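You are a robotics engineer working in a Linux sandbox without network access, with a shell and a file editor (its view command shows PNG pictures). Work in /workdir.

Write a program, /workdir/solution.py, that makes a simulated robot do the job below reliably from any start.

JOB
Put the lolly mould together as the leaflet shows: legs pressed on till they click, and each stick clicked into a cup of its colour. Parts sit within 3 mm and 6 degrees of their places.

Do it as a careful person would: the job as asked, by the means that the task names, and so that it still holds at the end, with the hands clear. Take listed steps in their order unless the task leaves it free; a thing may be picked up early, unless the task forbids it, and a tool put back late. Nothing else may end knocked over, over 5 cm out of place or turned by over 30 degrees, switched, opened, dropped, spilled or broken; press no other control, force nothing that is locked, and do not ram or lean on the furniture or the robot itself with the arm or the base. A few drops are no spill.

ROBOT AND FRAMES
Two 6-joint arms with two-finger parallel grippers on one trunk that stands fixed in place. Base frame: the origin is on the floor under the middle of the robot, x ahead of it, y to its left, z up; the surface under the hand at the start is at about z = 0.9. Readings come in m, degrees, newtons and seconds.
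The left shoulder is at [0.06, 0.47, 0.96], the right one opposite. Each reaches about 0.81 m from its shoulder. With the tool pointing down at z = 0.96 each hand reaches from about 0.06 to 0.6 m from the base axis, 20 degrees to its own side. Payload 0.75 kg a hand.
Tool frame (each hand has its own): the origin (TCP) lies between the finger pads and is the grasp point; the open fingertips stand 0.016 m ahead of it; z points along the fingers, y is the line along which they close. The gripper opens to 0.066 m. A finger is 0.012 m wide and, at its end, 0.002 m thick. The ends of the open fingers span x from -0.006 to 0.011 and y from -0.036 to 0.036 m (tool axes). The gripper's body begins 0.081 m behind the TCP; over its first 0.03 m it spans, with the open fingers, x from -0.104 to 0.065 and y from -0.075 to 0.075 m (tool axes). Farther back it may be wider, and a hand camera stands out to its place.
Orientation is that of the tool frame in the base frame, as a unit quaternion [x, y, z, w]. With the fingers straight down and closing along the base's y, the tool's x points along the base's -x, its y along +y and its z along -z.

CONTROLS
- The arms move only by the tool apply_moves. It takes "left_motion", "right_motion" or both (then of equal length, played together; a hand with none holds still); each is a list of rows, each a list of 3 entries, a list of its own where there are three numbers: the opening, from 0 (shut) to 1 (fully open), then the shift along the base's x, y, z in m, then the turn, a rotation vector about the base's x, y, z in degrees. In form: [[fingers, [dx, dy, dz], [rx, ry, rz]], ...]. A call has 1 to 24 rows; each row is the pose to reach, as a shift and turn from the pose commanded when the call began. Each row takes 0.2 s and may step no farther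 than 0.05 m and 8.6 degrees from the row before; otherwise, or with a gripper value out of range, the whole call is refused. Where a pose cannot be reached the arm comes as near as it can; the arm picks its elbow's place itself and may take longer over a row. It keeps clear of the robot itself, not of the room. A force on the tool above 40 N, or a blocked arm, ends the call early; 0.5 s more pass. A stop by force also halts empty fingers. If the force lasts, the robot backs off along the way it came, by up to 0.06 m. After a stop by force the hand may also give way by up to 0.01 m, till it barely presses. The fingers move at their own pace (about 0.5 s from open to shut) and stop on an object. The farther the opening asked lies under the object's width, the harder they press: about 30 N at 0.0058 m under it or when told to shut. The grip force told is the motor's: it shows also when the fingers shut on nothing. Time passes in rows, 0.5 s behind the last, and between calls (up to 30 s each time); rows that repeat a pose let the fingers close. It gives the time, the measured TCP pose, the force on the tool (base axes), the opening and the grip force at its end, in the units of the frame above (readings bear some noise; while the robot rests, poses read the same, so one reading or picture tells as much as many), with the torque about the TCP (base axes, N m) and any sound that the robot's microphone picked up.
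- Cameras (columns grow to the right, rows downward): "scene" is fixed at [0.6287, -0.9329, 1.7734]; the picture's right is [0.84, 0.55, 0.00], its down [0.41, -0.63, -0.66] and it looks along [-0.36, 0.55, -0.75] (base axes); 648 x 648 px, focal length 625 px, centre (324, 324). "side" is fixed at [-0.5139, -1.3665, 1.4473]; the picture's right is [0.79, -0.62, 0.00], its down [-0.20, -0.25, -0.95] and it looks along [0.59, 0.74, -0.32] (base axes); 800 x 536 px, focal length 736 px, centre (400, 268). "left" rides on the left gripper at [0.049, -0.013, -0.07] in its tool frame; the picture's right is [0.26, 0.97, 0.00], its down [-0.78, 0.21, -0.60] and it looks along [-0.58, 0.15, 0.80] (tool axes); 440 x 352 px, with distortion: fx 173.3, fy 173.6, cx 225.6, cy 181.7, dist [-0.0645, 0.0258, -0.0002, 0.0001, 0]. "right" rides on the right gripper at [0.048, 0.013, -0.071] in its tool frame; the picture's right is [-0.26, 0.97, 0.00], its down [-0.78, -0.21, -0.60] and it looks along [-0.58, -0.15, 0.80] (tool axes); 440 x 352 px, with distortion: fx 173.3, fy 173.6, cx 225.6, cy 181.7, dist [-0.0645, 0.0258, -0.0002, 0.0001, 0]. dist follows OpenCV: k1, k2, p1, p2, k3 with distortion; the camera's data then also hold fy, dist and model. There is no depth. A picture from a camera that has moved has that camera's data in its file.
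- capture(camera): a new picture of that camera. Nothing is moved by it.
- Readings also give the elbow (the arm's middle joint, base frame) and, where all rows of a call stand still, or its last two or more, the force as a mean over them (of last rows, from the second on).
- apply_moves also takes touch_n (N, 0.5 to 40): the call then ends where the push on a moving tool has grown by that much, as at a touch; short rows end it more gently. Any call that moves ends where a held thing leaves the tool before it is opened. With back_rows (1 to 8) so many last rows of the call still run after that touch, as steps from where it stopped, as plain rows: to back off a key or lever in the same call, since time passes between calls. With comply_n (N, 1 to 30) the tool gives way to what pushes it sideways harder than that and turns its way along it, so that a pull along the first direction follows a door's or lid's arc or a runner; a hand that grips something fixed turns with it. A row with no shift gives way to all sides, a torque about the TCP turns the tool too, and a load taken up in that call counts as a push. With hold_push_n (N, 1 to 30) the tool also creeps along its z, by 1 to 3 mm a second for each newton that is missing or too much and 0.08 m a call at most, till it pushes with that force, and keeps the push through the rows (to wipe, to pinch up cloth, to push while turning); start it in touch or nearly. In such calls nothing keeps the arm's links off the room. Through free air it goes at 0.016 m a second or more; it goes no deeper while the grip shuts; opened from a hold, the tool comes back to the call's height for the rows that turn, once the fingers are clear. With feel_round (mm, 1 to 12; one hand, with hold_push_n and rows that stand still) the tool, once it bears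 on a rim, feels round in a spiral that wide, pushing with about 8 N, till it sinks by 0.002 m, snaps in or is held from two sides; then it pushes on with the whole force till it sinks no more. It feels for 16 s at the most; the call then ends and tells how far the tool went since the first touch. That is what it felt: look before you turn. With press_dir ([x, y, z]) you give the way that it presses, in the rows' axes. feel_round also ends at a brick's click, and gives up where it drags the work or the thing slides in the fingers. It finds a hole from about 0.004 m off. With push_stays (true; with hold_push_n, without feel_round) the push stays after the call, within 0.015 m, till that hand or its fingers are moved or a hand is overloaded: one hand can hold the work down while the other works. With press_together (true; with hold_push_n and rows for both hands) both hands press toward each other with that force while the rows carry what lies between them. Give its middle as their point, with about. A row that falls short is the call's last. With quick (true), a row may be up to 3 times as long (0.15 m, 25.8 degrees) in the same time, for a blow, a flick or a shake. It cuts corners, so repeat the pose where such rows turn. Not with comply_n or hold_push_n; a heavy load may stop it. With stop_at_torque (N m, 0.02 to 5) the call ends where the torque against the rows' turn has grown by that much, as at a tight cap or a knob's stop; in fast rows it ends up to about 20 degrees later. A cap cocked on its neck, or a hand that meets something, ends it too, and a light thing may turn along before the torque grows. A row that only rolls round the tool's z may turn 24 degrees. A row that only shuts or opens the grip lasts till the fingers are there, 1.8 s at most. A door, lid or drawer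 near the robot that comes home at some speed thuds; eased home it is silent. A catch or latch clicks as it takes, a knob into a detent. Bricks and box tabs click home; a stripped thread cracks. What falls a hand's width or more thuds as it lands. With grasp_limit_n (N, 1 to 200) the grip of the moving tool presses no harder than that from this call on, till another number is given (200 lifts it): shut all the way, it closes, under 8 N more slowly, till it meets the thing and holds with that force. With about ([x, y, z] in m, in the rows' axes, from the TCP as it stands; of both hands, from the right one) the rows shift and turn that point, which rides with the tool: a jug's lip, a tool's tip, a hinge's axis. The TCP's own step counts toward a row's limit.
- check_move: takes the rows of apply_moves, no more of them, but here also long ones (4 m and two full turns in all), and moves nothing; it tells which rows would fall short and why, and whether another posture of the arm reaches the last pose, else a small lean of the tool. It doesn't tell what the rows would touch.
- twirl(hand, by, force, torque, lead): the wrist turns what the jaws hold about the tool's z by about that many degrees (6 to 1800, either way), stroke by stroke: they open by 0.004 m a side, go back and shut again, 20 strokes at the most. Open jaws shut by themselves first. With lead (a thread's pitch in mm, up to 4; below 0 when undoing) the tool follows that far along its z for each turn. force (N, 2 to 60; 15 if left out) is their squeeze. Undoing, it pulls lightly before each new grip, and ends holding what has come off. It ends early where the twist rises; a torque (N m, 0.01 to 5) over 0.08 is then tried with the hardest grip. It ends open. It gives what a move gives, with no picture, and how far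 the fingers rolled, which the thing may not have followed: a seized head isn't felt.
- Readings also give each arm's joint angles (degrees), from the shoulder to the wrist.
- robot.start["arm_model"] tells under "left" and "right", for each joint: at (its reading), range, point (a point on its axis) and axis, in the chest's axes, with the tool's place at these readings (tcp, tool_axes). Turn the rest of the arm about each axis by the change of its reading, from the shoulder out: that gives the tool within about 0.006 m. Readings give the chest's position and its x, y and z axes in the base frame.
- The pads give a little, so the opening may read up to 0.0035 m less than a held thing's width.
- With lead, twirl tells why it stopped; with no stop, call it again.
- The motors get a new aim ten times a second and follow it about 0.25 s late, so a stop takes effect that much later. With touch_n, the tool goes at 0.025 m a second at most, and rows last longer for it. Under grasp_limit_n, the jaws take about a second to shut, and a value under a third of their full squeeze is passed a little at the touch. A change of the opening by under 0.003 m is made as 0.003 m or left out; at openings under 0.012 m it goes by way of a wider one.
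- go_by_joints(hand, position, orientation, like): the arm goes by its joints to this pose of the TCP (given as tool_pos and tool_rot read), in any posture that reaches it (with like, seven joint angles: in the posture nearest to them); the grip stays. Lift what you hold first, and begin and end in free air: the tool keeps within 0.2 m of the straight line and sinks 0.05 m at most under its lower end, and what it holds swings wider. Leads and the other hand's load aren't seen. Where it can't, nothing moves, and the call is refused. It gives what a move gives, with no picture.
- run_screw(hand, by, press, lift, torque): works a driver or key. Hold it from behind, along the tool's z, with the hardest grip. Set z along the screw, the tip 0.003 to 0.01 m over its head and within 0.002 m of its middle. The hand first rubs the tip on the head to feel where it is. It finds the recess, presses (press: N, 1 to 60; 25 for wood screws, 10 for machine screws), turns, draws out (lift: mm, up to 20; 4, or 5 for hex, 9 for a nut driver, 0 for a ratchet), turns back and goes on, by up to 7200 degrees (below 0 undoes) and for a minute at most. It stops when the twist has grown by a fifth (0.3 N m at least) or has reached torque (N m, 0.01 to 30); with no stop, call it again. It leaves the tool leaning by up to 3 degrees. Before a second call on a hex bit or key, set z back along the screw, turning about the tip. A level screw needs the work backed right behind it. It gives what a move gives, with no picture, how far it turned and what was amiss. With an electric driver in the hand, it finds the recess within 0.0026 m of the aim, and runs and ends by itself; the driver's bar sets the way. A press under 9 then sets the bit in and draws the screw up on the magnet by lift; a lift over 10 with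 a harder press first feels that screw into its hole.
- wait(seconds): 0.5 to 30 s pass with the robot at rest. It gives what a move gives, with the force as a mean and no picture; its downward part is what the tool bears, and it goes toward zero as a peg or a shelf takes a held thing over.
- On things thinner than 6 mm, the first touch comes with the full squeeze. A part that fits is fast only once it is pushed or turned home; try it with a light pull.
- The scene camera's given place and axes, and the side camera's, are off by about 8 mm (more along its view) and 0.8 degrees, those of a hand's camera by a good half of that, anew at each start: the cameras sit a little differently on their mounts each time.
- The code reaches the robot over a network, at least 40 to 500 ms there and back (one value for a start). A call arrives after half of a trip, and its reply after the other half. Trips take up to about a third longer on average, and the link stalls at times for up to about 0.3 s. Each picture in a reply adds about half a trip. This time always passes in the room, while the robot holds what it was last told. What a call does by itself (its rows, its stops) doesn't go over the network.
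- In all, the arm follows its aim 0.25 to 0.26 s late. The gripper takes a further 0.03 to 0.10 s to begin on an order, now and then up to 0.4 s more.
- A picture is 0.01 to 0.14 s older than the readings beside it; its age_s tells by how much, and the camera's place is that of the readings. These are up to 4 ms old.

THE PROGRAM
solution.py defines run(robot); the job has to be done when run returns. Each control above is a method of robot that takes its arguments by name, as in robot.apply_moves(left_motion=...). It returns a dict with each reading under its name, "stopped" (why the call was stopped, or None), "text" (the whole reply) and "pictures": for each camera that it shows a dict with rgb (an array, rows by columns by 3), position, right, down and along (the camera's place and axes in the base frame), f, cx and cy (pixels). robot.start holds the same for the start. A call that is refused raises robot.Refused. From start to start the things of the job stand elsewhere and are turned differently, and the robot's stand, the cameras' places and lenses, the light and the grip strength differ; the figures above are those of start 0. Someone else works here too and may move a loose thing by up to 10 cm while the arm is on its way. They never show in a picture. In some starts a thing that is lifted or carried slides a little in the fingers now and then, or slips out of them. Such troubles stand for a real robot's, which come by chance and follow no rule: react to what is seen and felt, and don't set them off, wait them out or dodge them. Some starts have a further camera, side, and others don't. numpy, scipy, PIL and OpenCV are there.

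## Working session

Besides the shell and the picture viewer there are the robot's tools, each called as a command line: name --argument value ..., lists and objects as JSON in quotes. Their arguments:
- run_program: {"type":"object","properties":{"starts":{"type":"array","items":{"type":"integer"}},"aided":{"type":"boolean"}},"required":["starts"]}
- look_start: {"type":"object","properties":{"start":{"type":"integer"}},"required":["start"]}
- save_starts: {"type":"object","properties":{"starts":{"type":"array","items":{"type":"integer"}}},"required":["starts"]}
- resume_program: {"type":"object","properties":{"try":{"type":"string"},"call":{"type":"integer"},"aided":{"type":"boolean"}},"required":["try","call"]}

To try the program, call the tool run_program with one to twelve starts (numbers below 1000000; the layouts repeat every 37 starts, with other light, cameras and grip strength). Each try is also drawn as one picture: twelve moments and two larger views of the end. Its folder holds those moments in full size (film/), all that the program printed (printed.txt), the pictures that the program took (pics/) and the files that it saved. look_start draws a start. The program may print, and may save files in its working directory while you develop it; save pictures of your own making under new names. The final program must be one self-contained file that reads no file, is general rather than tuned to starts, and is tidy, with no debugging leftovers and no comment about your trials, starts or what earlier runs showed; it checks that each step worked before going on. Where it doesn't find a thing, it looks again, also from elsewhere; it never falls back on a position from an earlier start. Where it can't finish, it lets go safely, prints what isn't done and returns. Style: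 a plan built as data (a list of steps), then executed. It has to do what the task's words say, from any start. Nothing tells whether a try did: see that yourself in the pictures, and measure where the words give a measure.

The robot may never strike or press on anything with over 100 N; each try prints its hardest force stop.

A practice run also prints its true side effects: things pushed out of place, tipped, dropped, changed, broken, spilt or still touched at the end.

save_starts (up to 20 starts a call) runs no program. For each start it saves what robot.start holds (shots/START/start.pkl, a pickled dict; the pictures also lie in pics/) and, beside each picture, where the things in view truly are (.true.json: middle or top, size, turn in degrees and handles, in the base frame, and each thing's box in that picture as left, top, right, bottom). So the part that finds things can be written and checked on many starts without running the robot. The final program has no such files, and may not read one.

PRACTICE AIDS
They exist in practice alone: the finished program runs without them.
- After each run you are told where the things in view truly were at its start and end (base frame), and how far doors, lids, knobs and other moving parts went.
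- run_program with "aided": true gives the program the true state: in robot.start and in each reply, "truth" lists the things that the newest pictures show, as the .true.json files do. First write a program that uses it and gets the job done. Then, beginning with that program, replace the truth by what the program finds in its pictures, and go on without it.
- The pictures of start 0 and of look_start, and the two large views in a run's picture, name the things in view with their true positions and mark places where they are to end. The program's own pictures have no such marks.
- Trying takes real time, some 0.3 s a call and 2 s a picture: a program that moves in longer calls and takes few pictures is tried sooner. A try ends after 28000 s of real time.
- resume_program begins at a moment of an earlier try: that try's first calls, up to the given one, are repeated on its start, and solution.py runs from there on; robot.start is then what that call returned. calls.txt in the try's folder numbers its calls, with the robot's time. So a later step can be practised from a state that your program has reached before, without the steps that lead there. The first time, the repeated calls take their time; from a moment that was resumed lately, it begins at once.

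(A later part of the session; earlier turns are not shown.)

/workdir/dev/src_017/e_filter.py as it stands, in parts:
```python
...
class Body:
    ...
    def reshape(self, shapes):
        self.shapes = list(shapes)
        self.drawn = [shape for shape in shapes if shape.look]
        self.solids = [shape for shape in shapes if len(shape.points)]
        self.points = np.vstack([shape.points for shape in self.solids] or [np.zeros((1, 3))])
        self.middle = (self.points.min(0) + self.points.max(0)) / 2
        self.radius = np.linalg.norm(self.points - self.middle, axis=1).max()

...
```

run_program --starts '[224,225,226,227,228,229,230,231,232,233,234,235]'

```text
start 224: the program ran to its end; ended at 958 s after 384 calls; force stops 0; side effects: none; picture: runs/025_start224/film.png
truly, at the start (base frame, m): mould stand middle [0.483, -0.225, 0.908], turned -90.0 degrees; holder bar middle [0.406, 0.17, 0.919], turned -90.0 degrees; lolly cup middle [0.527, 0.2, 0.943], turned -90.0 degrees; lolly cup middle [0.527, 0.02, 0.943], turned -90.0 degrees; lolly cup middle [0.527, 0.32, 0.943], turned -90.0 degrees; lolly cup middle [0.527, 0.14, 0.943], turned -90.0 degrees; lolly cup middle [0.527, 0.26, 0.943], turned -90.0 degrees; lolly cup middle [0.527, 0.08, 0.943], turned -90.0 degrees; stand leg middle [0.403, 0.361, 0.955], turned -90.0 degrees; stand leg middle [0.403, -0.021, 0.955], turned -90.0 degrees; lolly stick middle [0.467, 0.08, 0.951], turned -90.0 degrees; lolly stick middle [0.467, 0.26, 0.951], turned -90.0 degrees; lolly stick middle [0.467, 0.14, 0.951], turned -90.0 degrees; lolly stick middle [0.467, 0.32, 0.951], turned -90.0 degrees; lolly stick middle [0.375, -0.113, 0.92], turned 53.0 degrees; lolly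 stick middle [0.467, 0.2, 0.951], turned -90.0 degrees
truly, at the end (base frame, m): mould stand middle [0.482, -0.218, 0.908], turned -91.0 degrees; holder bar middle [0.482, -0.217, 0.991], turned -91.0 degrees; lolly cup middle [0.482, -0.238, 0.971], turned -121.0 degrees; lolly cup middle [0.484, -0.151, 0.971], turned -63.0 degrees; lolly cup middle [0.483, -0.195, 0.971], turned -149.0 degrees; lolly cup middle [0.486, -0.106, 0.971], turned -116.0 degrees; lolly cup middle [0.481, -0.283, 0.971], turned -98.0 degrees; lolly cup middle [0.48, -0.327, 0.971], turned -166.0 degrees; stand leg middle [0.484, -0.072, 0.953], turned -76.0 degrees; stand leg middle [0.48, -0.364, 0.953], turned 134.0 degrees; lolly stick middle [0.486, -0.106, 1.006], turned -121.0 degrees; lolly stick middle [0.481, -0.283, 1.006], turned 103.0 degrees; lolly stick middle [0.48, -0.327, 1.006], turned -151.0 degrees; lolly stick middle [0.482, -0.238, 1.006], turned -106.0 degrees; lolly stick middle [0.484, -0.151, 1.006], turned 90.0 degrees; lolly stick middle [0.483, -0.195, 1.006], turned 119.0 degrees
The mould is put together.

start 225: the program ran to its end; ended at 843 s after 355 calls; force stops 0; side effects: none; picture: runs/025_start225/film.png
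truly, at the start (base frame, m): mould stand middle [0.351, -0.213, 0.908], turned -98.0 degrees; holder bar middle [0.293, 0.231, 0.919], turned -92.0 degrees; lolly cup middle [0.415, 0.257, 0.943], turned -92.0 degrees; lolly cup middle [0.41, 0.077, 0.943], turned -92.0 degrees; lolly cup middle [0.483, 0.181, 0.939], turned -3.0 degrees; lolly cup middle [0.413, 0.197, 0.943], turned -92.0 degrees; lolly cup middle [0.417, 0.317, 0.943], turned -92.0 degrees; lolly cup middle [0.25, -0.075, 0.939], turned 83.0 degrees; stand leg middle [0.296, 0.422, 0.955], turned -92.0 degrees; stand leg middle [0.285, 0.04, 0.955], turned -92.0 degrees; lolly stick middle [0.352, 0.139, 0.951], turned -92.0 degrees; lolly stick middle [0.357, 0.319, 0.951], turned -92.0 degrees; lolly stick middle [0.353, 0.199, 0.951], turned -92.0 degrees; lolly stick middle [0.359, 0.379, 0.951], turned -92.0 degrees; lolly stick middle [0.35, 0.079, 0.951], turned -92.0 degrees; lolly stick middle [0.355, 0.259, 0.951], turned -92.0 degrees
truly, at the end (base frame, m): mould stand middle [0.35, -0.211, 0.908], turned -98.0 degrees; holder bar middle [0.351, -0.21, 0.991], turned -98.0 degrees; lolly cup middle [0.349, -0.231, 0.971], turned -125.0 degrees; lolly cup middle [0.361, -0.144, 0.971], turned -113.0 degrees; lolly cup middle [0.353, -0.188, 0.971], turned -39.0 degrees; lolly cup middle [0.365, -0.101, 0.971], turned -113.0 degrees; lolly cup middle [0.342, -0.275, 0.971], turned -143.0 degrees; lolly cup middle [0.335, -0.319, 0.971], turned 47.0 degrees; stand leg middle [0.37, -0.066, 0.953], turned -113.0 degrees; stand leg middle [0.33, -0.355, 0.953], turned 97.0 degrees; lolly stick middle [0.365, -0.101, 1.006], turned -129.0 degrees; lolly stick middle [0.342, -0.275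, 1.006], turned 142.0 degrees; lolly stick middle [0.335, -0.319, 1.006], turned -112.0 degrees; lolly stick middle [0.349, -0.231, 1.006], turned -68.0 degrees; lolly stick middle [0.361, -0.144, 1.006], turned -98.0 degrees; lolly stick middle [0.353, -0.188, 1.006], turned 127.0 degrees
The mould is put together.

start 226: the program ran to its end; ended at 806 s after 342 calls; force stops 0; side effects: none; picture: runs/025_start226/film.png
truly, at the start (base frame, m): mould stand middle [0.374, -0.23, 0.908], turned -89.0 degrees; holder bar middle [0.306, 0.17, 0.919], turned -90.0 degrees; lolly cup middle [0.427, 0.2, 0.943], turned -90.0 degrees; lolly cup middle [0.288, -0.082, 0.939], turned 164.0 degrees; lolly cup middle [0.427, 0.32, 0.943], turned -90.0 degrees; lolly cup middle [0.427, 0.14, 0.943], turned -90.0 degrees; lolly cup middle [0.427, 0.26, 0.943], turned -90.0 degrees; lolly cup middle [0.427, 0.08, 0.943], turned -90.0 degrees; stand leg middle [0.303, 0.361, 0.955], turned -90.0 degrees; stand leg middle [0.303, -0.021, 0.955], turned -90.0 degrees; lolly stick middle [0.367, 0.08, 0.951], turned -90.0 degrees; lolly stick middle [0.367, 0.26, 0.951], turned -90.0 degrees; lolly stick middle [0.367, 0.14, 0.951], turned -90.0 degrees; lolly stick middle [0.367, 0.32, 0.951], turned -90.0 degrees; lolly stick middle [0.367, 0.02, 0.951], turned -90.0 degrees; lolly stick middle [0.367, 0.2, 0.951], turned -90.0 degrees
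truly, at the end (base frame, m): mould stand middle [0.372, -0.231, 0.908], turned -89.0 degrees; holder bar middle [0.373, -0.231, 0.991], turned -89.0 degrees; lolly cup middle [0.374, -0.252, 0.971], turned -45.0 degrees; lolly cup middle [0.373, -0.165, 0.971], turned 156.0 degrees; lolly cup middle [0.373, -0.207, 0.971], turned -73.0 degrees; lolly cup middle [0.373, -0.12, 0.971], turned -66.0 degrees; lolly cup middle [0.374, -0.296, 0.971], turned -56.0 degrees; lolly cup middle [0.375, -0.342, 0.971], turned -150.0 degrees; stand leg middle [0.37, -0.085, 0.953], turned -89.0 degrees; stand leg middle [0.375, -0.377, 0.953], turned 137.0 degrees; lolly stick middle [0.373, -0.12, 1.006], turned -104.0 degrees; lolly stick middle [0.374, -0.296, 1.006], turned 152.0 degrees; lolly stick middle [0.375, -0.342, 1.006], turned -131.0 degrees; lolly stick middle [0.374, -0.252, 1.006], turned -104.0 degrees; lolly stick middle [0.373, -0.165, 1.006], turned -104.0 degrees; lolly stick middle [0.373, -0.207, 1.006], turned -103.0 degrees
The mould is put together.

start 227: the program ran to its end; ended at 951 s after 404 calls; force stops 0; side effects: none; picture: runs/025_start227/film.png
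truly, at the start (base frame, m): mould stand middle [0.416, -0.168, 0.908], turned -90.0 degrees; holder bar middle [0.356, 0.27, 0.919], turned -90.0 degrees; lolly cup middle [0.477, 0.3, 0.943], turned -90.0 degrees; lolly cup middle [0.477, 0.12, 0.943], turned -90.0 degrees; lolly cup middle [0.477, 0.42, 0.943], turned -90.0 degrees; lolly cup middle [0.477, 0.24, 0.943], turned -90.0 degrees; lolly cup middle [0.477, 0.36, 0.943], turned -90.0 degrees; lolly cup middle [0.299, 0.084, 0.939], turned -3.0 degrees; stand leg middle [0.353, 0.461, 0.955], turned -90.0 degrees; stand leg middle [0.353, 0.079, 0.955], turned -90.0 degrees; lolly stick middle [0.417, 0.18, 0.951], turned -90.0 degrees; lolly stick middle [0.417, 0.36, 0.951], turned -90.0 degrees; lolly stick middle [0.417, 0.24, 0.951], turned -90.0 degrees; lolly stick middle [0.417, 0.42, 0.951], turned -90.0 degrees; lolly stick middle [0.321, -0.074, 0.92], turned 133.0 degrees; lolly stick middle [0.417, 0.3, 0.951], turned -90.0 degrees
truly, at the end (base frame, m): mould stand middle [0.425, -0.162, 0.908], turned -92.0 degrees; holder bar middle [0.426, -0.161, 0.991], turned -92.0 degrees; lolly cup middle [0.426, -0.183, 0.971], turned -136.0 degrees; lolly cup middle [0.429, -0.096, 0.971], turned -136.0 degrees; lolly cup middle [0.428, -0.138, 0.971], turned -153.0 degrees; lolly cup middle [0.431, -0.051, 0.971], turned -105.0 degrees; lolly cup middle [0.424, -0.227, 0.971], turned -152.0 degrees; lolly cup middle [0.424, -0.271, 0.971], turned -31.0 degrees; stand leg middle [0.43, -0.016, 0.953], turned -135.0 degrees; stand leg middle [0.421, -0.308, 0.953], turned 118.0 degrees; lolly stick middle [0.431, -0.051, 1.006], turned 133.0 degrees; lolly stick middle [0.424, -0.227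, 1.006], turned 73.0 degrees; lolly stick middle [0.424, -0.271, 1.006], turned 58.0 degrees; lolly stick middle [0.426, -0.183, 1.006], turned -62.0 degrees; lolly stick middle [0.429, -0.096, 1.006], turned 83.0 degrees; lolly stick middle [0.428, -0.138, 1.006], turned 58.0 degrees
The mould is put together.

start 228: the program ran to its end; ended at 1333 s after 529 calls; force stops 0; side effects: lolly stick on the floor; picture: runs/025_start228/film.png
truly, at the start (base frame, m): mould stand middle [0.427, -0.324, 0.908], turned -94.0 degrees; holder bar middle [0.342, 0.071, 0.919], turned -87.0 degrees; lolly cup middle [0.462, 0.106, 0.943], turned -87.0 degrees; lolly cup middle [0.317, -0.188, 0.939], turned -27.0 degrees; lolly cup middle [0.456, 0.226, 0.943], turned -87.0 degrees; lolly cup middle [0.465, 0.046, 0.943], turned -87.0 degrees; lolly cup middle [0.459, 0.166, 0.943], turned -87.0 degrees; lolly cup middle [0.467, -0.014, 0.943], turned -87.0 degrees; stand leg middle [0.331, 0.262, 0.955], turned -87.0 degrees; stand leg middle [0.348, -0.12, 0.955], turned -87.0 degrees; lolly stick middle [0.317, -0.253, 0.92], turned 137.0 degrees; lolly stick middle [0.399, 0.164, 0.951], turned -87.0 degrees; lolly stick middle [0.405, 0.044, 0.951], turned -87.0 degrees; lolly stick middle [0.397, 0.223, 0.951], turned -87.0 degrees; lolly stick middle [0.41, -0.076, 0.951], turned -87.0 degrees; lolly stick middle [0.402, 0.104, 0.951], turned -87.0 degrees
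truly, at the end (base frame, m): mould stand middle [0.427, -0.324, 0.908], turned -94.0 degrees; holder bar middle [0.427, -0.324, 0.991], turned -94.0 degrees; lolly cup middle [0.425, -0.346, 0.971], turned -126.0 degrees; lolly cup middle [0.431, -0.258, 0.971], turned -31.0 degrees; lolly cup middle [0.429, -0.303, 0.971], turned -138.0 degrees; lolly cup middle [0.435, -0.213, 0.971], turned -121.0 degrees; lolly cup middle [0.421, -0.391, 0.971], turned -65.0 degrees; lolly cup middle [0.42, -0.435, 0.971], turned -110.0 degrees; stand leg middle [0.437, -0.178, 0.953], turned 146.0 degrees; stand leg middle [0.417, -0.47, 0.953], turned 145.0 degrees; lolly stick middle [0.435, -0.213, 1.006], turned 100.0 degrees; lolly stick middle [0.421, -0.391, 1.006], turned -140.0 degrees; lolly stick middle [0.42, -0.435, 1.006], turned -139.0 degrees; lolly stick middle [0.239, 0.089, 0.02], turned -161.0 degrees; lolly stick middle [0.431, -0.258, 1.006], turned -109.0 degrees; lolly stick middle [0.429, -0.303, 1.006], turned -124.0 degrees
pink stick at -110 mm: the pink stick has slid in the fingers
pink stick at 22 mm: the left arm stopped: stopped in row 12 (left hand): the held thing left the tool; the commanded pose is now the measured one
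pink stick at 22 mm: no stick can be brought to its place
pink stick at 22 mm: no stick can be brought to its place
pink stick at 22 mm: no stick can be brought to its place
pink stick at 22 mm: no stick can be brought to its place
pink stick at 22 mm: no stick can be brought to its place
pink stick at 22 mm: no stick can be brought to its place
pink stick at 22 mm: no stick can be brought to its place
Not done: pink stick at 22 mm

start 229: the program ran to its end; ended at 886 s after 374 calls; force stops 0; side effects: none; picture: runs/025_start229/film.png
truly, at the start (base frame, m): mould stand middle [0.363, -0.198, 0.908], turned -93.0 degrees; holder bar middle [0.28, 0.233, 0.919], turned -90.0 degrees; lolly cup middle [0.401, 0.263, 0.943], turned -90.0 degrees; lolly cup middle [0.401, 0.083, 0.943], turned -90.0 degrees; lolly cup middle [0.4, 0.383, 0.943], turned -90.0 degrees; lolly cup middle [0.401, 0.203, 0.943], turned -90.0 degrees; lolly cup middle [0.4, 0.323, 0.943], turned -90.0 degrees; lolly cup middle [0.401, 0.143, 0.943], turned -90.0 degrees; stand leg middle [0.276, 0.424, 0.955], turned -90.0 degrees; stand leg middle [0.277, 0.042, 0.955], turned -90.0 degrees; lolly stick middle [0.341, 0.143, 0.951], turned -90.0 degrees; lolly stick middle [0.34, 0.323, 0.951], turned -90.0 degrees; lolly stick middle [0.341, 0.203, 0.951], turned -90.0 degrees; lolly stick middle [0.34, 0.383, 0.951], turned -90.0 degrees; lolly stick middle [0.341, 0.083, 0.951], turned -90.0 degrees; lolly stick middle [0.341, 0.263, 0.951], turned -90.0 degrees
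truly, at the end (base frame, m): mould stand middle [0.361, -0.196, 0.908], turned -94.0 degrees; holder bar middle [0.362, -0.195, 0.991], turned -94.0 degrees; lolly cup middle [0.362, -0.216, 0.971], turned -121.0 degrees; lolly cup middle [0.365, -0.129, 0.971], turned -124.0 degrees; lolly cup middle [0.364, -0.173, 0.971], turned -140.0 degrees; lolly cup middle [0.371, -0.085, 0.971], turned -121.0 degrees; lolly cup middle [0.359, -0.26, 0.971], turned -108.0 degrees; lolly cup middle [0.355, -0.305, 0.971], turned -170.0 degrees; stand leg middle [0.372, -0.05, 0.953], turned -124.0 degrees; stand leg middle [0.351, -0.342, 0.953], turned 133.0 degrees; lolly stick middle [0.371, -0.085, 1.006], turned -124.0 degrees; lolly stick middle [0.359, -0.26, 1.006], turned 146.0 degrees; lolly stick middle [0.355, -0.305, 1.006], turned -124.0 degrees; lolly stick middle [0.362, -0.216, 1.006], turned -110.0 degrees; lolly stick middle [0.365, -0.129, 1.006], turned -110.0 degrees; lolly stick middle [0.364, -0.173, 1.006], turned 131.0 degrees
The mould is put together.

start 230: the program ran to its end; ended at 864 s after 373 calls; force stops 0; side effects: none; picture: runs/025_start230/film.png
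truly, at the start (base frame, m): mould stand middle [0.423, -0.196, 0.908], turned -86.0 degrees; holder bar middle [0.344, 0.233, 0.919], turned -90.0 degrees; lolly cup middle [0.465, 0.264, 0.943], turned -90.0 degrees; lolly cup middle [0.466, 0.084, 0.943], turned -90.0 degrees; lolly cup middle [0.464, 0.384, 0.943], turned -90.0 degrees; lolly cup middle [0.536, 0.208, 0.939], turned -171.0 degrees; lolly cup middle [0.465, 0.324, 0.943], turned -90.0 degrees; lolly cup middle [0.466, 0.144, 0.943], turned -90.0 degrees; stand leg middle [0.34, 0.424, 0.955], turned -90.0 degrees; stand leg middle [0.342, 0.042, 0.955], turned -90.0 degrees; lolly stick middle [0.406, 0.144, 0.951], turned -90.0 degrees; lolly stick middle [0.405, 0.324, 0.951], turned -90.0 degrees; lolly stick middle [0.405, 0.204, 0.951], turned -90.0 degrees; lolly stick middle [0.404, 0.384, 0.951], turned -90.0 degrees; lolly stick middle [0.306, -0.086, 0.92], turned -66.0 degrees; lolly stick middle [0.405, 0.264, 0.951], turned -90.0 degrees
truly, at the end (base frame, m): mould stand middle [0.423, -0.194, 0.908], turned -86.0 degrees; holder bar middle [0.424, -0.194, 0.991], turned -86.0 degrees; lolly cup middle [0.426, -0.216, 0.971], turned -116.0 degrees; lolly cup middle [0.42, -0.127, 0.971], turned -86.0 degrees; lolly cup middle [0.423, -0.171, 0.971], turned -145.0 degrees; lolly cup middle [0.417, -0.085, 0.971], turned 149.0 degrees; lolly cup middle [0.43, -0.26, 0.971], turned -147.0 degrees; lolly cup middle [0.431, -0.304, 0.971], turned -161.0 degrees; stand leg middle [0.414, -0.048, 0.953], turned -102.0 degrees; stand leg middle [0.433, -0.34, 0.953], turned 139.0 degrees; lolly stick middle [0.417, -0.085, 1.006], turned -101.0 degrees; lolly stick middle [0.43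, -0.26, 1.006], turned 108.0 degrees; lolly stick middle [0.431, -0.304, 1.006], turned 109.0 degrees; lolly stick middle [0.426, -0.216, 1.006], turned -102.0 degrees; lolly stick middle [0.42, -0.127, 1.006], turned 79.0 degrees; lolly stick middle [0.423, -0.171, 1.006], turned 124.0 degrees
The mould is put together.

start 231: the program ran to its end; ended at 777 s after 343 calls; force stops 0; side effects: none; picture: runs/025_start231/film.png
truly, at the start (base frame, m): mould stand middle [0.362, -0.175, 0.908], turned -89.0 degrees; holder bar middle [0.29, 0.227, 0.919], turned -91.0 degrees; lolly cup middle [0.483, 0.201, 0.939], turned -26.0 degrees; lolly cup middle [0.263, -0.027, 0.939], turned 172.0 degrees; lolly cup middle [0.414, 0.375, 0.943], turned -91.0 degrees; lolly cup middle [0.41, 0.195, 0.943], turned -91.0 degrees; lolly cup middle [0.412, 0.315, 0.943], turned -91.0 degrees; lolly cup middle [0.256, -0.146, 0.939], turned 117.0 degrees; stand leg middle [0.29, 0.418, 0.955], turned -91.0 degrees; stand leg middle [0.283, 0.036, 0.955], turned -91.0 degrees; lolly stick middle [0.349, 0.136, 0.951], turned -91.0 degrees; lolly stick middle [0.352, 0.316, 0.951], turned -91.0 degrees; lolly stick middle [0.35, 0.196, 0.951], turned -91.0 degrees; lolly stick middle [0.354, 0.376, 0.951], turned -91.0 degrees; lolly stick middle [0.348, 0.076, 0.951], turned -91.0 degrees; lolly stick middle [0.351, 0.256, 0.951], turned -91.0 degrees
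truly, at the end (base frame, m): mould stand middle [0.361, -0.176, 0.908], turned -89.0 degrees; holder bar middle [0.362, -0.176, 0.991], turned -89.0 degrees; lolly cup middle [0.363, -0.197, 0.971], turned -85.0 degrees; lolly cup middle [0.362, -0.109, 0.971], turned 158.0 degrees; lolly cup middle [0.361, -0.153, 0.971], turned -164.0 degrees; lolly cup middle [0.359, -0.066, 0.971], turned -131.0 degrees; lolly cup middle [0.364, -0.241, 0.971], turned -116.0 degrees; lolly cup middle [0.363, -0.286, 0.971], turned 88.0 degrees; stand leg middle [0.358, -0.03, 0.953], turned -104.0 degrees; stand leg middle [0.364, -0.322, 0.953], turned 121.0 degrees; lolly stick middle [0.359, -0.066, 1.006], turned -122.0 degrees; lolly stick middle [0.364, -0.241, 1.006], turned 151.0 degrees; lolly stick middle [0.363, -0.286, 1.006], turned -119.0 degrees; lolly stick middle [0.363, -0.197, 1.006], turned -104.0 degrees; lolly stick middle [0.362, -0.109, 1.006], turned -104.0 degrees; lolly stick middle [0.361, -0.153, 1.006], turned 136.0 degrees
The mould is put together.

start 232: the program ran to its end; ended at 913 s after 366 calls; force stops 0; side effects: none; picture: runs/025_start232/film.png
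truly, at the start (base frame, m): mould stand middle [0.377, -0.241, 0.908], turned -91.0 degrees; holder bar middle [0.291, 0.177, 0.919], turned -88.0 degrees; lolly cup middle [0.411, 0.212, 0.943], turned -88.0 degrees; lolly cup middle [0.418, 0.032, 0.943], turned -88.0 degrees; lolly cup middle [0.406, 0.332, 0.943], turned -88.0 degrees; lolly cup middle [0.413, 0.152, 0.943], turned -88.0 degrees; lolly cup middle [0.487, 0.148, 0.939], turned -125.0 degrees; lolly cup middle [0.415, 0.092, 0.943], turned -88.0 degrees; stand leg middle [0.281, 0.368, 0.955], turned -88.0 degrees; stand leg middle [0.295, -0.014, 0.955], turned -88.0 degrees; lolly stick middle [0.261, -0.229, 0.921], turned -15.0 degrees; lolly stick middle [0.348, 0.269, 0.951], turned -88.0 degrees; lolly stick middle [0.353, 0.149, 0.951], turned -88.0 degrees; lolly stick middle [0.346, 0.329, 0.951], turned -88.0 degrees; lolly stick middle [0.269, -0.111, 0.921], turned -51.0 degrees; lolly stick middle [0.351, 0.209, 0.951], turned -88.0 degrees
truly, at the end (base frame, m): mould stand middle [0.38, -0.243, 0.908], turned -91.0 degrees; holder bar middle [0.381, -0.242, 0.991], turned -91.0 degrees; lolly cup middle [0.382, -0.264, 0.971], turned -107.0 degrees; lolly cup middle [0.381, -0.177, 0.971], turned -89.0 degrees; lolly cup middle [0.382, -0.219, 0.971], turned -118.0 degrees; lolly cup middle [0.384, -0.132, 0.971], turned -112.0 degrees; lolly cup middle [0.38, -0.307, 0.971], turned -119.0 degrees; lolly cup middle [0.38, -0.352, 0.971], turned -115.0 degrees; stand leg middle [0.383, -0.097, 0.953], turned -90.0 degrees; stand leg middle [0.377, -0.389, 0.953], turned 134.0 degrees; lolly stick middle [0.384, -0.132, 1.006], turned -120.0 degrees; lolly stick middle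 [0.38, -0.307, 1.006], turned 149.0 degrees; lolly stick middle [0.38, -0.352, 1.006], turned -120.0 degrees; lolly stick middle [0.382, -0.264, 1.006], turned -106.0 degrees; lolly stick middle [0.381, -0.177, 1.006], turned -59.0 degrees; lolly stick middle [0.382, -0.219, 1.006], turned -105.0 degrees
yellow stick at -66 mm: the yellow stick is not where it was
The mould is put together.

start 233: the program ran to its end; ended at 835 s after 351 calls; force stops 0; side effects: none; picture: runs/025_start233/film.png
truly, at the start (base frame, m): mould stand middle [0.476, -0.287, 0.908], turned -90.0 degrees; holder bar middle [0.406, 0.12, 0.919], turned -90.0 degrees; lolly cup middle [0.527, 0.15, 0.943], turned -90.0 degrees; lolly cup middle [0.378, -0.295, 0.939], turned 33.0 degrees; lolly cup middle [0.527, 0.27, 0.943], turned -90.0 degrees; lolly cup middle [0.527, 0.09, 0.943], turned -90.0 degrees; lolly cup middle [0.527, 0.21, 0.943], turned -90.0 degrees; lolly cup middle [0.527, 0.03, 0.943], turned -90.0 degrees; stand leg middle [0.403, 0.311, 0.955], turned -90.0 degrees; stand leg middle [0.403, -0.071, 0.955], turned -90.0 degrees; lolly stick middle [0.467, 0.03, 0.951], turned -90.0 degrees; lolly stick middle [0.467, 0.21, 0.951], turned -90.0 degrees; lolly stick middle [0.467, 0.09, 0.951], turned -90.0 degrees; lolly stick middle [0.467, 0.27, 0.951], turned -90.0 degrees; lolly stick middle [0.359, -0.154, 0.921], turned 136.0 degrees; lolly stick middle [0.467, 0.15, 0.951], turned -90.0 degrees
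truly, at the end (base frame, m): mould stand middle [0.478, -0.286, 0.908], turned -90.0 degrees; holder bar middle [0.478, -0.285, 0.991], turned -90.0 degrees; lolly cup middle [0.479, -0.306, 0.971], turned -105.0 degrees; lolly cup middle [0.478, -0.22, 0.971], turned 47.0 degrees; lolly cup middle [0.479, -0.263, 0.971], turned -119.0 degrees; lolly cup middle [0.479, -0.176, 0.971], turned -89.0 degrees; lolly cup middle [0.478, -0.351, 0.971], turned -135.0 degrees; lolly cup middle [0.476, -0.396, 0.971], turned -168.0 degrees; stand leg middle [0.479, -0.14, 0.953], turned -150.0 degrees; stand leg middle [0.476, -0.432, 0.953], turned 148.0 degrees; lolly stick middle [0.479, -0.176, 1.006], turned -106.0 degrees; lolly stick middle [0.478, -0.351, 1.006], turned 105.0 degrees; lolly stick middle [0.476, -0.396, 1.006], turned -121.0 degrees; lolly stick middle [0.479, -0.306, 1.006], turned -106.0 degrees; lolly stick middle [0.478, -0.22, 1.006], turned 61.0 degrees; lolly stick middle [0.479, -0.263, 1.006], turned 104.0 degrees
The mould is put together.

start 234: the program ran to its end; ended at 891 s after 368 calls; force stops 0; side effects: none; picture: runs/025_start234/film.png
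truly, at the start (base frame, m): mould stand middle [0.442, -0.275, 0.908], turned -78.0 degrees; holder bar middle [0.406, 0.17, 0.919], turned -90.0 degrees; lolly cup middle [0.527, 0.2, 0.943], turned -90.0 degrees; lolly cup middle [0.527, 0.02, 0.943], turned -90.0 degrees; lolly cup middle [0.527, 0.32, 0.943], turned -90.0 degrees; lolly cup middle [0.527, 0.14, 0.943], turned -90.0 degrees; lolly cup middle [0.527, 0.26, 0.943], turned -90.0 degrees; lolly cup middle [0.527, 0.08, 0.943], turned -90.0 degrees; stand leg middle [0.403, 0.361, 0.955], turned -90.0 degrees; stand leg middle [0.403, -0.021, 0.955], turned -90.0 degrees; lolly stick middle [0.467, 0.08, 0.951], turned -90.0 degrees; lolly stick middle [0.467, 0.26, 0.951], turned -90.0 degrees; lolly stick middle [0.467, 0.14, 0.951], turned -90.0 degrees; lolly stick middle [0.467, 0.32, 0.951], turned -90.0 degrees; lolly stick middle [0.467, 0.02, 0.951], turned -90.0 degrees; lolly stick middle [0.467, 0.2, 0.951], turned -90.0 degrees
truly, at the end (base frame, m): mould stand middle [0.443, -0.272, 0.908], turned -78.0 degrees; holder bar middle [0.442, -0.272, 0.991], turned -78.0 degrees; lolly cup middle [0.447, -0.292, 0.971], turned -94.0 degrees; lolly cup middle [0.43, -0.206, 0.971], turned -108.0 degrees; lolly cup middle [0.438, -0.25, 0.971], turned -122.0 degrees; lolly cup middle [0.419, -0.164, 0.971], turned -108.0 degrees; lolly cup middle [0.455, -0.336, 0.971], turned 178.0 degrees; lolly cup middle [0.466, -0.381, 0.971], turned 176.0 degrees; stand leg middle [0.414, -0.129, 0.953], turned 175.0 degrees; stand leg middle [0.473, -0.415, 0.953], turned 162.0 degrees; lolly stick middle [0.419, -0.164, 1.006], turned -108.0 degrees; lolly stick middle [0.455, -0.336, 1.006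], turned 103.0 degrees; lolly stick middle [0.466, -0.381, 1.006], turned -138.0 degrees; lolly stick middle [0.447, -0.292, 1.006], turned -94.0 degrees; lolly stick middle [0.43, -0.206, 1.006], turned -93.0 degrees; lolly stick middle [0.438, -0.25, 1.006], turned 116.0 degrees
teal cup at 110 mm: the teal cup is not seen in the fingers
The mould is put together.

start 235: the program ran to its end; ended at 825 s after 361 calls; force stops 0; side effects: none; picture: runs/025_start235/film.png
truly, at the start (base frame, m): mould stand middle [0.42, -0.24, 0.908], turned -90.0 degrees; holder bar middle [0.356, 0.17, 0.919], turned -90.0 degrees; lolly cup middle [0.477, 0.2, 0.943], turned -90.0 degrees; lolly cup middle [0.318, -0.161, 0.939], turned 82.0 degrees; lolly cup middle [0.477, 0.32, 0.943], turned -90.0 degrees; lolly cup middle [0.477, 0.14, 0.943], turned -90.0 degrees; lolly cup middle [0.477, 0.26, 0.943], turned -90.0 degrees; lolly cup middle [0.477, 0.08, 0.943], turned -90.0 degrees; stand leg middle [0.353, 0.361, 0.955], turned -90.0 degrees; stand leg middle [0.353, -0.021, 0.955], turned -90.0 degrees; lolly stick middle [0.417, 0.08, 0.951], turned -90.0 degrees; lolly stick middle [0.417, 0.26, 0.951], turned -90.0 degrees; lolly stick middle [0.417, 0.14, 0.951], turned -90.0 degrees; lolly stick middle [0.417, 0.32, 0.951], turned -90.0 degrees; lolly stick middle [0.417, 0.02, 0.951], turned -90.0 degrees; lolly stick middle [0.542, 0.169, 0.92], turned 77.0 degrees
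truly, at the end (base frame, m): mould stand middle [0.422, -0.241, 0.908], turned -90.0 degrees; holder bar middle [0.422, -0.24, 0.991], turned -90.0 degrees; lolly cup middle [0.424, -0.262, 0.971], turned -119.0 degrees; lolly cup middle [0.423, -0.174, 0.971], turned 83.0 degrees; lolly cup middle [0.423, -0.217, 0.971], turned -148.0 degrees; lolly cup middle [0.423, -0.129, 0.971], turned -116.0 degrees; lolly cup middle [0.422, -0.307, 0.971], turned -151.0 degrees; lolly cup middle [0.422, -0.35, 0.971], turned -164.0 degrees; stand leg middle [0.423, -0.095, 0.953], turned -105.0 degrees; stand leg middle [0.421, -0.387, 0.953], turned 135.0 degrees; lolly stick middle [0.423, -0.129, 1.006], turned -105.0 degrees; lolly stick middle [0.422, -0.307, 1.006], turned 104.0 degrees; lolly stick middle [0.422, -0.35, 1.006], turned -135.0 degrees; lolly stick middle [0.424, -0.262, 1.006], turned -106.0 degrees; lolly stick middle [0.423, -0.174, 1.006], turned -105.0 degrees; lolly stick middle [0.423, -0.217, 1.006], turned 27.0 degrees
The mould is put together.
```

```bash
cd /workdir/dev; cat > t_meas2.py <<'EOF'
import numpy as np
# stand, bar, 6 cups, 2 legs (x,-y in mm)
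D={224:"482 218 482 217 482 238 484 151 483 195 486 106 481 283 480 327 484 72 480 364",
225:"350 211 351 210 349 231 361 144 353 188 365 101 342 275 335 319 370 66 330 355",
226:"372 231 373 231 374 252 373 165 373 207 373 120 374 296 375 342 370 85 375 377",
227:"425 162 426 161 426 183 429 96 428 138 431 51 424 227 424 271 430 16 421 308",
228:"427 324 427 324 425 346 431 258 429 303 435 213 421 391 420 435 437 178 417 470",
229:"361 196 362 195 362 216 365 129 364 173 371 85 359 260 355 305 372 50 351 342",
230:"423 194 424 194 426 216 420 127 423 171 417 85 430 260 431 304 414 48 433 340",
231:"361 176 362 176 363 197 362 109 361 153 359 66 364 241 363 286 358 30 364 322",
232:"380 243 381 242 382 264 381 177 382 219 384 132 380 307 380 352 383 97 377 389",
233:"478 286 478 285 479 306 478 220 479 263 479 176 478 351 476 396 479 140 476 432",
234:"443 272 442 272 447 292 430 206 438 250 419 164 455 336 466 381 414 129 473 415",
235:"422 241 422 240 424 262 423 174 423 217 423 129 422 307 422 350 423 95 421 387"}
for s,t in D.items():
    P=np.array(t.split(),float).reshape(-1,2); st,bar,cups,legs=P[0],P[1],P[2:8],P[8:]
    u=legs[1]-legs[0]; u/=np.linalg.norm(u); cups=cups[np.argsort(cups[:,1])]
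    H=np.outer([-110,-66,-22,22,66,110],u)
    print(s,'legs %.1f bar %.1f cups-to-bar %.1f cups-to-stand %.1f'%(np.linalg.norm(legs-st-np.outer([-146,146],u),axis=1).max(),np.linalg.norm(bar-st),np.linalg.norm(cups-bar-H,axis=1).max(),np.linalg.norm(cups-st-H,axis=1).max()))
EOF
python3 t_meas2.py; cat ../runs/025_start228/printed.txt; wc -l ../runs/025_start228/calls.txt; ls ../runs/025_start228/pics | wc -l; sed -n 300,420p ../runs/025_start228/calls.txt | cut -c1-170
```

```text
224 legs 0.0 bar 1.0 cups-to-bar 2.7 cups-to-stand 3.2
225 legs 0.6 bar 1.4 cups-to-bar 1.3 cups-to-stand 2.7
226 legs 0.5 bar 1.0 cups-to-bar 2.1 cups-to-stand 3.1
227 legs 0.5 bar 1.4 cups-to-bar 1.7 cups-to-stand 3.1
228 legs 0.3 bar 0.0 cups-to-bar 1.9 cups-to-stand 1.9
229 legs 0.6 bar 1.4 cups-to-bar 1.9 cups-to-stand 3.3
230 legs 0.6 bar 1.0 cups-to-bar 1.7 cups-to-stand 2.7
231 legs 0.0 bar 1.0 cups-to-bar 1.7 cups-to-stand 2.6
232 legs 0.0 bar 1.4 cups-to-bar 1.7 cups-to-stand 2.6
233 legs 0.5 bar 1.0 cups-to-bar 1.6 cups-to-stand 2.3
234 legs 0.5 bar 1.0 cups-to-bar 2.2 cups-to-stand 1.8
235 legs 0.0 bar 1.0 cups-to-bar 2.2 cups-to-stand 2.4
pink stick at -110 mm: the pink stick has slid in the fingers
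pink stick at 22 mm: the left arm stopped: stopped in row 12 (left hand): the held thing left the tool; the commanded pose is now the measured one
pink stick at 22 mm: no stick can be brought to its place
pink stick at 22 mm: no stick can be brought to its place
pink stick at 22 mm: no stick can be brought to its place
pink stick at 22 mm: no stick can be brought to its place
pink stick at 22 mm: no stick can be brought to its place
pink stick at 22 mm: no stick can be brought to its place
pink stick at 22 mm: no stick can be brought to its place
Not done: pink stick at 22 mm
529 ../runs/025_start228/calls.txt
376
300 806.2 s apply_moves
301 806.7 s capture
302 811.1 s apply_moves
303 811.5 s capture
304 816.6 s apply_moves
305 820.3 s apply_moves
306 820.7 s capture
307 825.3 s apply_moves
308 825.8 s capture
309 829.7 s apply_moves
310 830.1 s capture
311 834.8 s apply_moves
312 835.1 s capture
313 838.9 s apply_moves
314 839.4 s capture
315 843.0 s apply_moves
316 843.5 s capture
317 847.0 s apply_moves
318 847.4 s capture
319 851.1 s apply_moves
320 851.5 s capture
321 855.8 s apply_moves
322 856.3 s capture
323 860.0 s apply_moves
324 860.4 s capture
325 863.5 s apply_moves
326 864.0 s capture
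327 867.3 s apply_moves
328 867.7 s capture
329 871.9 s apply_moves
330 872.4 s capture
331 877.6 s apply_moves
332 878.0 s capture
333 882.7 s apply_moves
334 883.2 s capture
335 887.4 s apply_moves
336 887.8 s capture
337 891.9 s apply_moves
338 892.3 s capture
339 896.9 s apply_moves
340 897.4 s capture
341 901.9 s apply_moves
342 902.3 s capture
343 906.4 s apply_moves
344 906.9 s capture
345 911.3 s apply_moves
346 914.7 s apply_moves
347 915.1 s capture
348 919.2 s apply_moves
349 919.7 s capture
350 923.9 s apply_moves
351 924.4 s capture
352 928.0 s apply_moves
353 928.4 s capture
354 931.6 s apply_moves
355 932.0 s capture
356 935.8 s apply_moves
357 936.3 s capture
358 940.1 s apply_moves
359 940.5 s capture
360 945.8 s apply_moves
361 946.2 s capture
362 950.9 s apply_moves
363 951.4 s capture
364 954.8 s apply_moves
365 955.2 s capture
366 959.1 s apply_moves
367 959.5 s capture
368 963.9 s apply_moves
369 964.3 s capture
370 968.6 s apply_moves
371 969.1 s capture
372 973.8 s apply_moves
373 974.2 s capture
374 978.5 s apply_moves
375 982.0 s apply_moves
376 982.4 s capture
377 986.3 s apply_moves
378 986.7 s capture
379 990.8 s apply_moves
380 991.2 s capture
381 994.8 s apply_moves
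382 995.2 s capture
383 998.5 s apply_moves
384 998.9 s capture
385 1002.9 s apply_moves
386 1003.4 s capture
387 1007.2 s apply_moves
388 1007.6 s capture
389 1012.8 s apply_moves
390 1013.2 s capture
391 1018.0 s apply_moves
392 1018.4 s capture
393 1022.6 s apply_moves
394 1023.1 s capture
395 1027.1 s apply_moves
396 1027.5 s capture
397 1031.9 s apply_moves
398 1032.4 s capture
399 1036.7 s apply_moves
400 1037.1 s capture
401 1042.0 s apply_moves
402 1042.4 s capture
403 1046.7 s apply_moves
404 1050.0 s apply_moves
405 1050.4 s capture
406 1054.4 s apply_moves
407 1054.8 s capture
408 1059.2 s apply_moves
409 1059.6 s capture
410 1063.3 s apply_moves
411 1063.7 s capture
412 1067.1 s apply_moves
413 1067.5 s capture
414 1071.5 s apply_moves
415 1071.9 s capture
416 1076.0 s apply_moves
417 1076.4 s capture
418 1081.7 s apply_moves
419 1082.1 s capture
420 1086.7 s apply_moves
```

View /workdir/runs/025_start228/film.png

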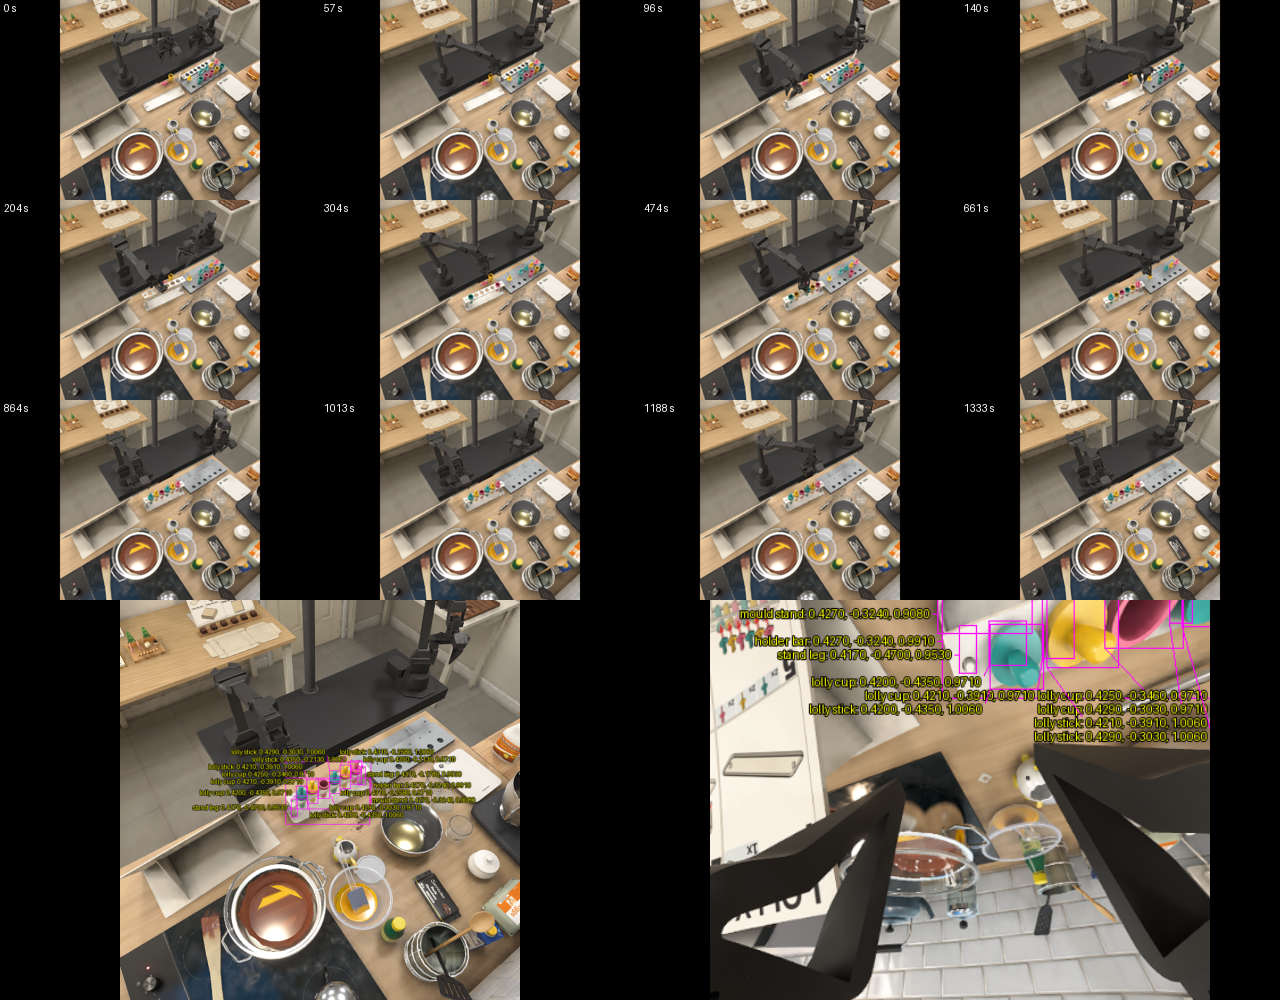

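```bash
cd /workdir/runs/025_start228; sed -n 235,300p calls.txt | tr '\n' ';'; echo; ls pics | grep png | tr '\n' ' ' | cut -c1-3000; cat ../../dev/mont.py; ls ../../dev/src; wc -l ../../dev/src/*
```

```text
235 629.4 s capture;236 632.7 s apply_moves;237 633.1 s capture;238 635.8 s apply_moves;239 637.5 s apply_moves;240 639.2 s apply_moves;241 641.0 s apply_moves;242 643.0 s apply_moves;243 644.9 s apply_moves;244 653.7 s apply_moves;245 654.1 s capture;246 657.5 s apply_moves;247 659.4 s apply_moves;248 661.4 s apply_moves;249 666.9 s apply_moves;250 667.3 s capture;251 670.9 s apply_moves;252 671.3 s capture;253 675.0 s apply_moves;254 676.7 s apply_moves;255 678.5 s apply_moves;256 680.3 s apply_moves;257 682.2 s apply_moves;258 684.3 s apply_moves;259 694.8 s apply_moves;260 695.2 s capture;261 698.1 s apply_moves;262 700.1 s apply_moves;263 702.0 s apply_moves;264 708.5 s apply_moves;265 710.3 s apply_moves;266 710.7 s capture;267 714.4 s apply_moves;268 714.8 s capture;269 718.0 s apply_moves;270 719.7 s apply_moves;271 721.5 s apply_moves;272 723.4 s apply_moves;273 725.4 s apply_moves;274 734.1 s apply_moves;275 734.6 s capture;276 737.3 s apply_moves;277 739.2 s apply_moves;278 741.2 s apply_moves;279 747.7 s apply_moves;280 748.1 s capture;281 752.2 s apply_moves;282 752.6 s capture;283 755.9 s apply_moves;284 757.7 s apply_moves;285 759.4 s apply_moves;286 761.2 s apply_moves;287 762.9 s apply_moves;288 764.9 s apply_moves;289 777.3 s apply_moves;290 778.7 s apply_moves;291 779.1 s capture;292 781.9 s apply_moves;293 783.9 s apply_moves;294 785.9 s apply_moves;295 792.9 s apply_moves;296 796.7 s apply_moves;297 798.5 s apply_moves;298 800.6 s apply_moves;299 802.6 s apply_moves;300 806.2 s apply_moves;
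000_left.png 000_right.png 000_scene.png 000_side.png 002_left.png 005_right.png 008_left.png 010_right.png 013_right.png 015_left.png 019_right.png 022_right.png 030_right.png 032_right.png 043_left.png 054_left.png 063_right.png 070_right.png 072_right.png 082_left.png 089_left.png 092_right.png 101_right.png 102_left.png 105_right.png 106_left.png 108_right.png 109_left.png 114_right.png 117_right.png 123_right.png 125_right.png 129_right.png 132_right.png 137_right.png 140_right.png 144_right.png 147_right.png 152_right.png 155_right.png 159_right.png 162_left.png 168_left.png 175_right.png 181_right.png 184_right.png 189_right.png 191_left.png 197_left.png 204_right.png 209_right.png 212_right.png 217_right.png 219_left.png 226_left.png 232_right.png 238_right.png 240_right.png 244_right.png 246_right.png 253_right.png 255_right.png 259_right.png 261_right.png 271_right.png 278_right.png 280_right.png 288_right.png 294_right.png 296_right.png 304_right.png 311_right.png 313_right.png 320_right.png 326_right.png 328_right.png 338_left.png 348_left.png 350_left.png 354_left.png 356_left.png 358_left.png 360_left.png 362_left.png 364_left.png 366_right.png 368_right.png 370_right.png 372_right.png 375_right.png 377_left.png 379_left.png 381_left.png 383_left.png 385_left.png 387_left.png 389_left.png 391_left.png 393_left.png 397_right.png 399_right.png 401_right.png 403_right.png 405_right.png 407_left.png 409_left.png 411_left.png 413_left.png 415_left.png 417_left.png 420_left.png 422_left.png 424_left.png 427_right.png 429_right.png 431_right.png 433_right.png 435_right.png 437_left.png 439_left.png 442_left.png 444_left.png 446_left.png 448_left.png 450_left.png 452_left.png 454_left.png 457_right.png 459_right.png 461_right.png 463_right.png 466_right.png 468_left.png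 470_left.png 472_left.png 474_left.png 476_left.png 478_left.png 480_left.png 482_left.png 484_left.png 487_right.png 489_right.png 492_right.png 494_right.png 496_right.png 498_left.png 500_left.png 502_left.png 504_left.png 506_left.png 508_left.png 510_left.png 512_left.png 514_left.png 517_right.png 520_right.png 522_right.png 524_right.png 526_right.png 528_left.png 530_left.png 532_left.png 534_left.png 536_left.png 538_left.png 540_left.png 542_left.png 544_left.png 547_right.png 550_right.png 552_right.png 554_right.png 556_right.png 558_left.png 560_left.png 562_left.png 564_left.png 566_left.png 568_left.png 570_left.png 572_left.png 574_left.png 577_right.png 579_right.png 582_right.png 584_right.png 586_right.png 
import sys
from PIL import Image
def mont(files,out,cols=2,scale=2):
    ims=[Image.open(f).convert('RGB') for f in files]
    w,h=int(ims[0].width*scale),int(ims[0].height*scale)
    W=Image.new('RGB',(w*cols,h*((len(ims)+cols-1)//cols)))
    for i,im in enumerate(ims): W.paste(im.resize((w,h),Image.LANCZOS),((i%cols)*w,(i//cols)*h))
    W.save(out)
if __name__=='__main__':
    mont(sys.argv[4:],sys.argv[1],int(sys.argv[2]),float(sys.argv[3]))
a_base.py
b_shapes.py
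c_models.py
d_view.py
e_filter.py
f_chain.py
g_arm.py
h_room.py
i_world.py
j_routes.py
k_work.py
l_run.py
   107 ../../dev/src/a_base.py
   157 ../../dev/src/b_shapes.py
    91 ../../dev/src/c_models.py
   121 ../../dev/src/d_view.py
   242 ../../dev/src/e_filter.py
    59 ../../dev/src/f_chain.py
   168 ../../dev/src/g_arm.py
   133 ../../dev/src/h_room.py
   400 ../../dev/src/i_world.py
   210 ../../dev/src/j_routes.py
   165 ../../dev/src/k_work.py
   257 ../../dev/src/l_run.py
  2110 total
```

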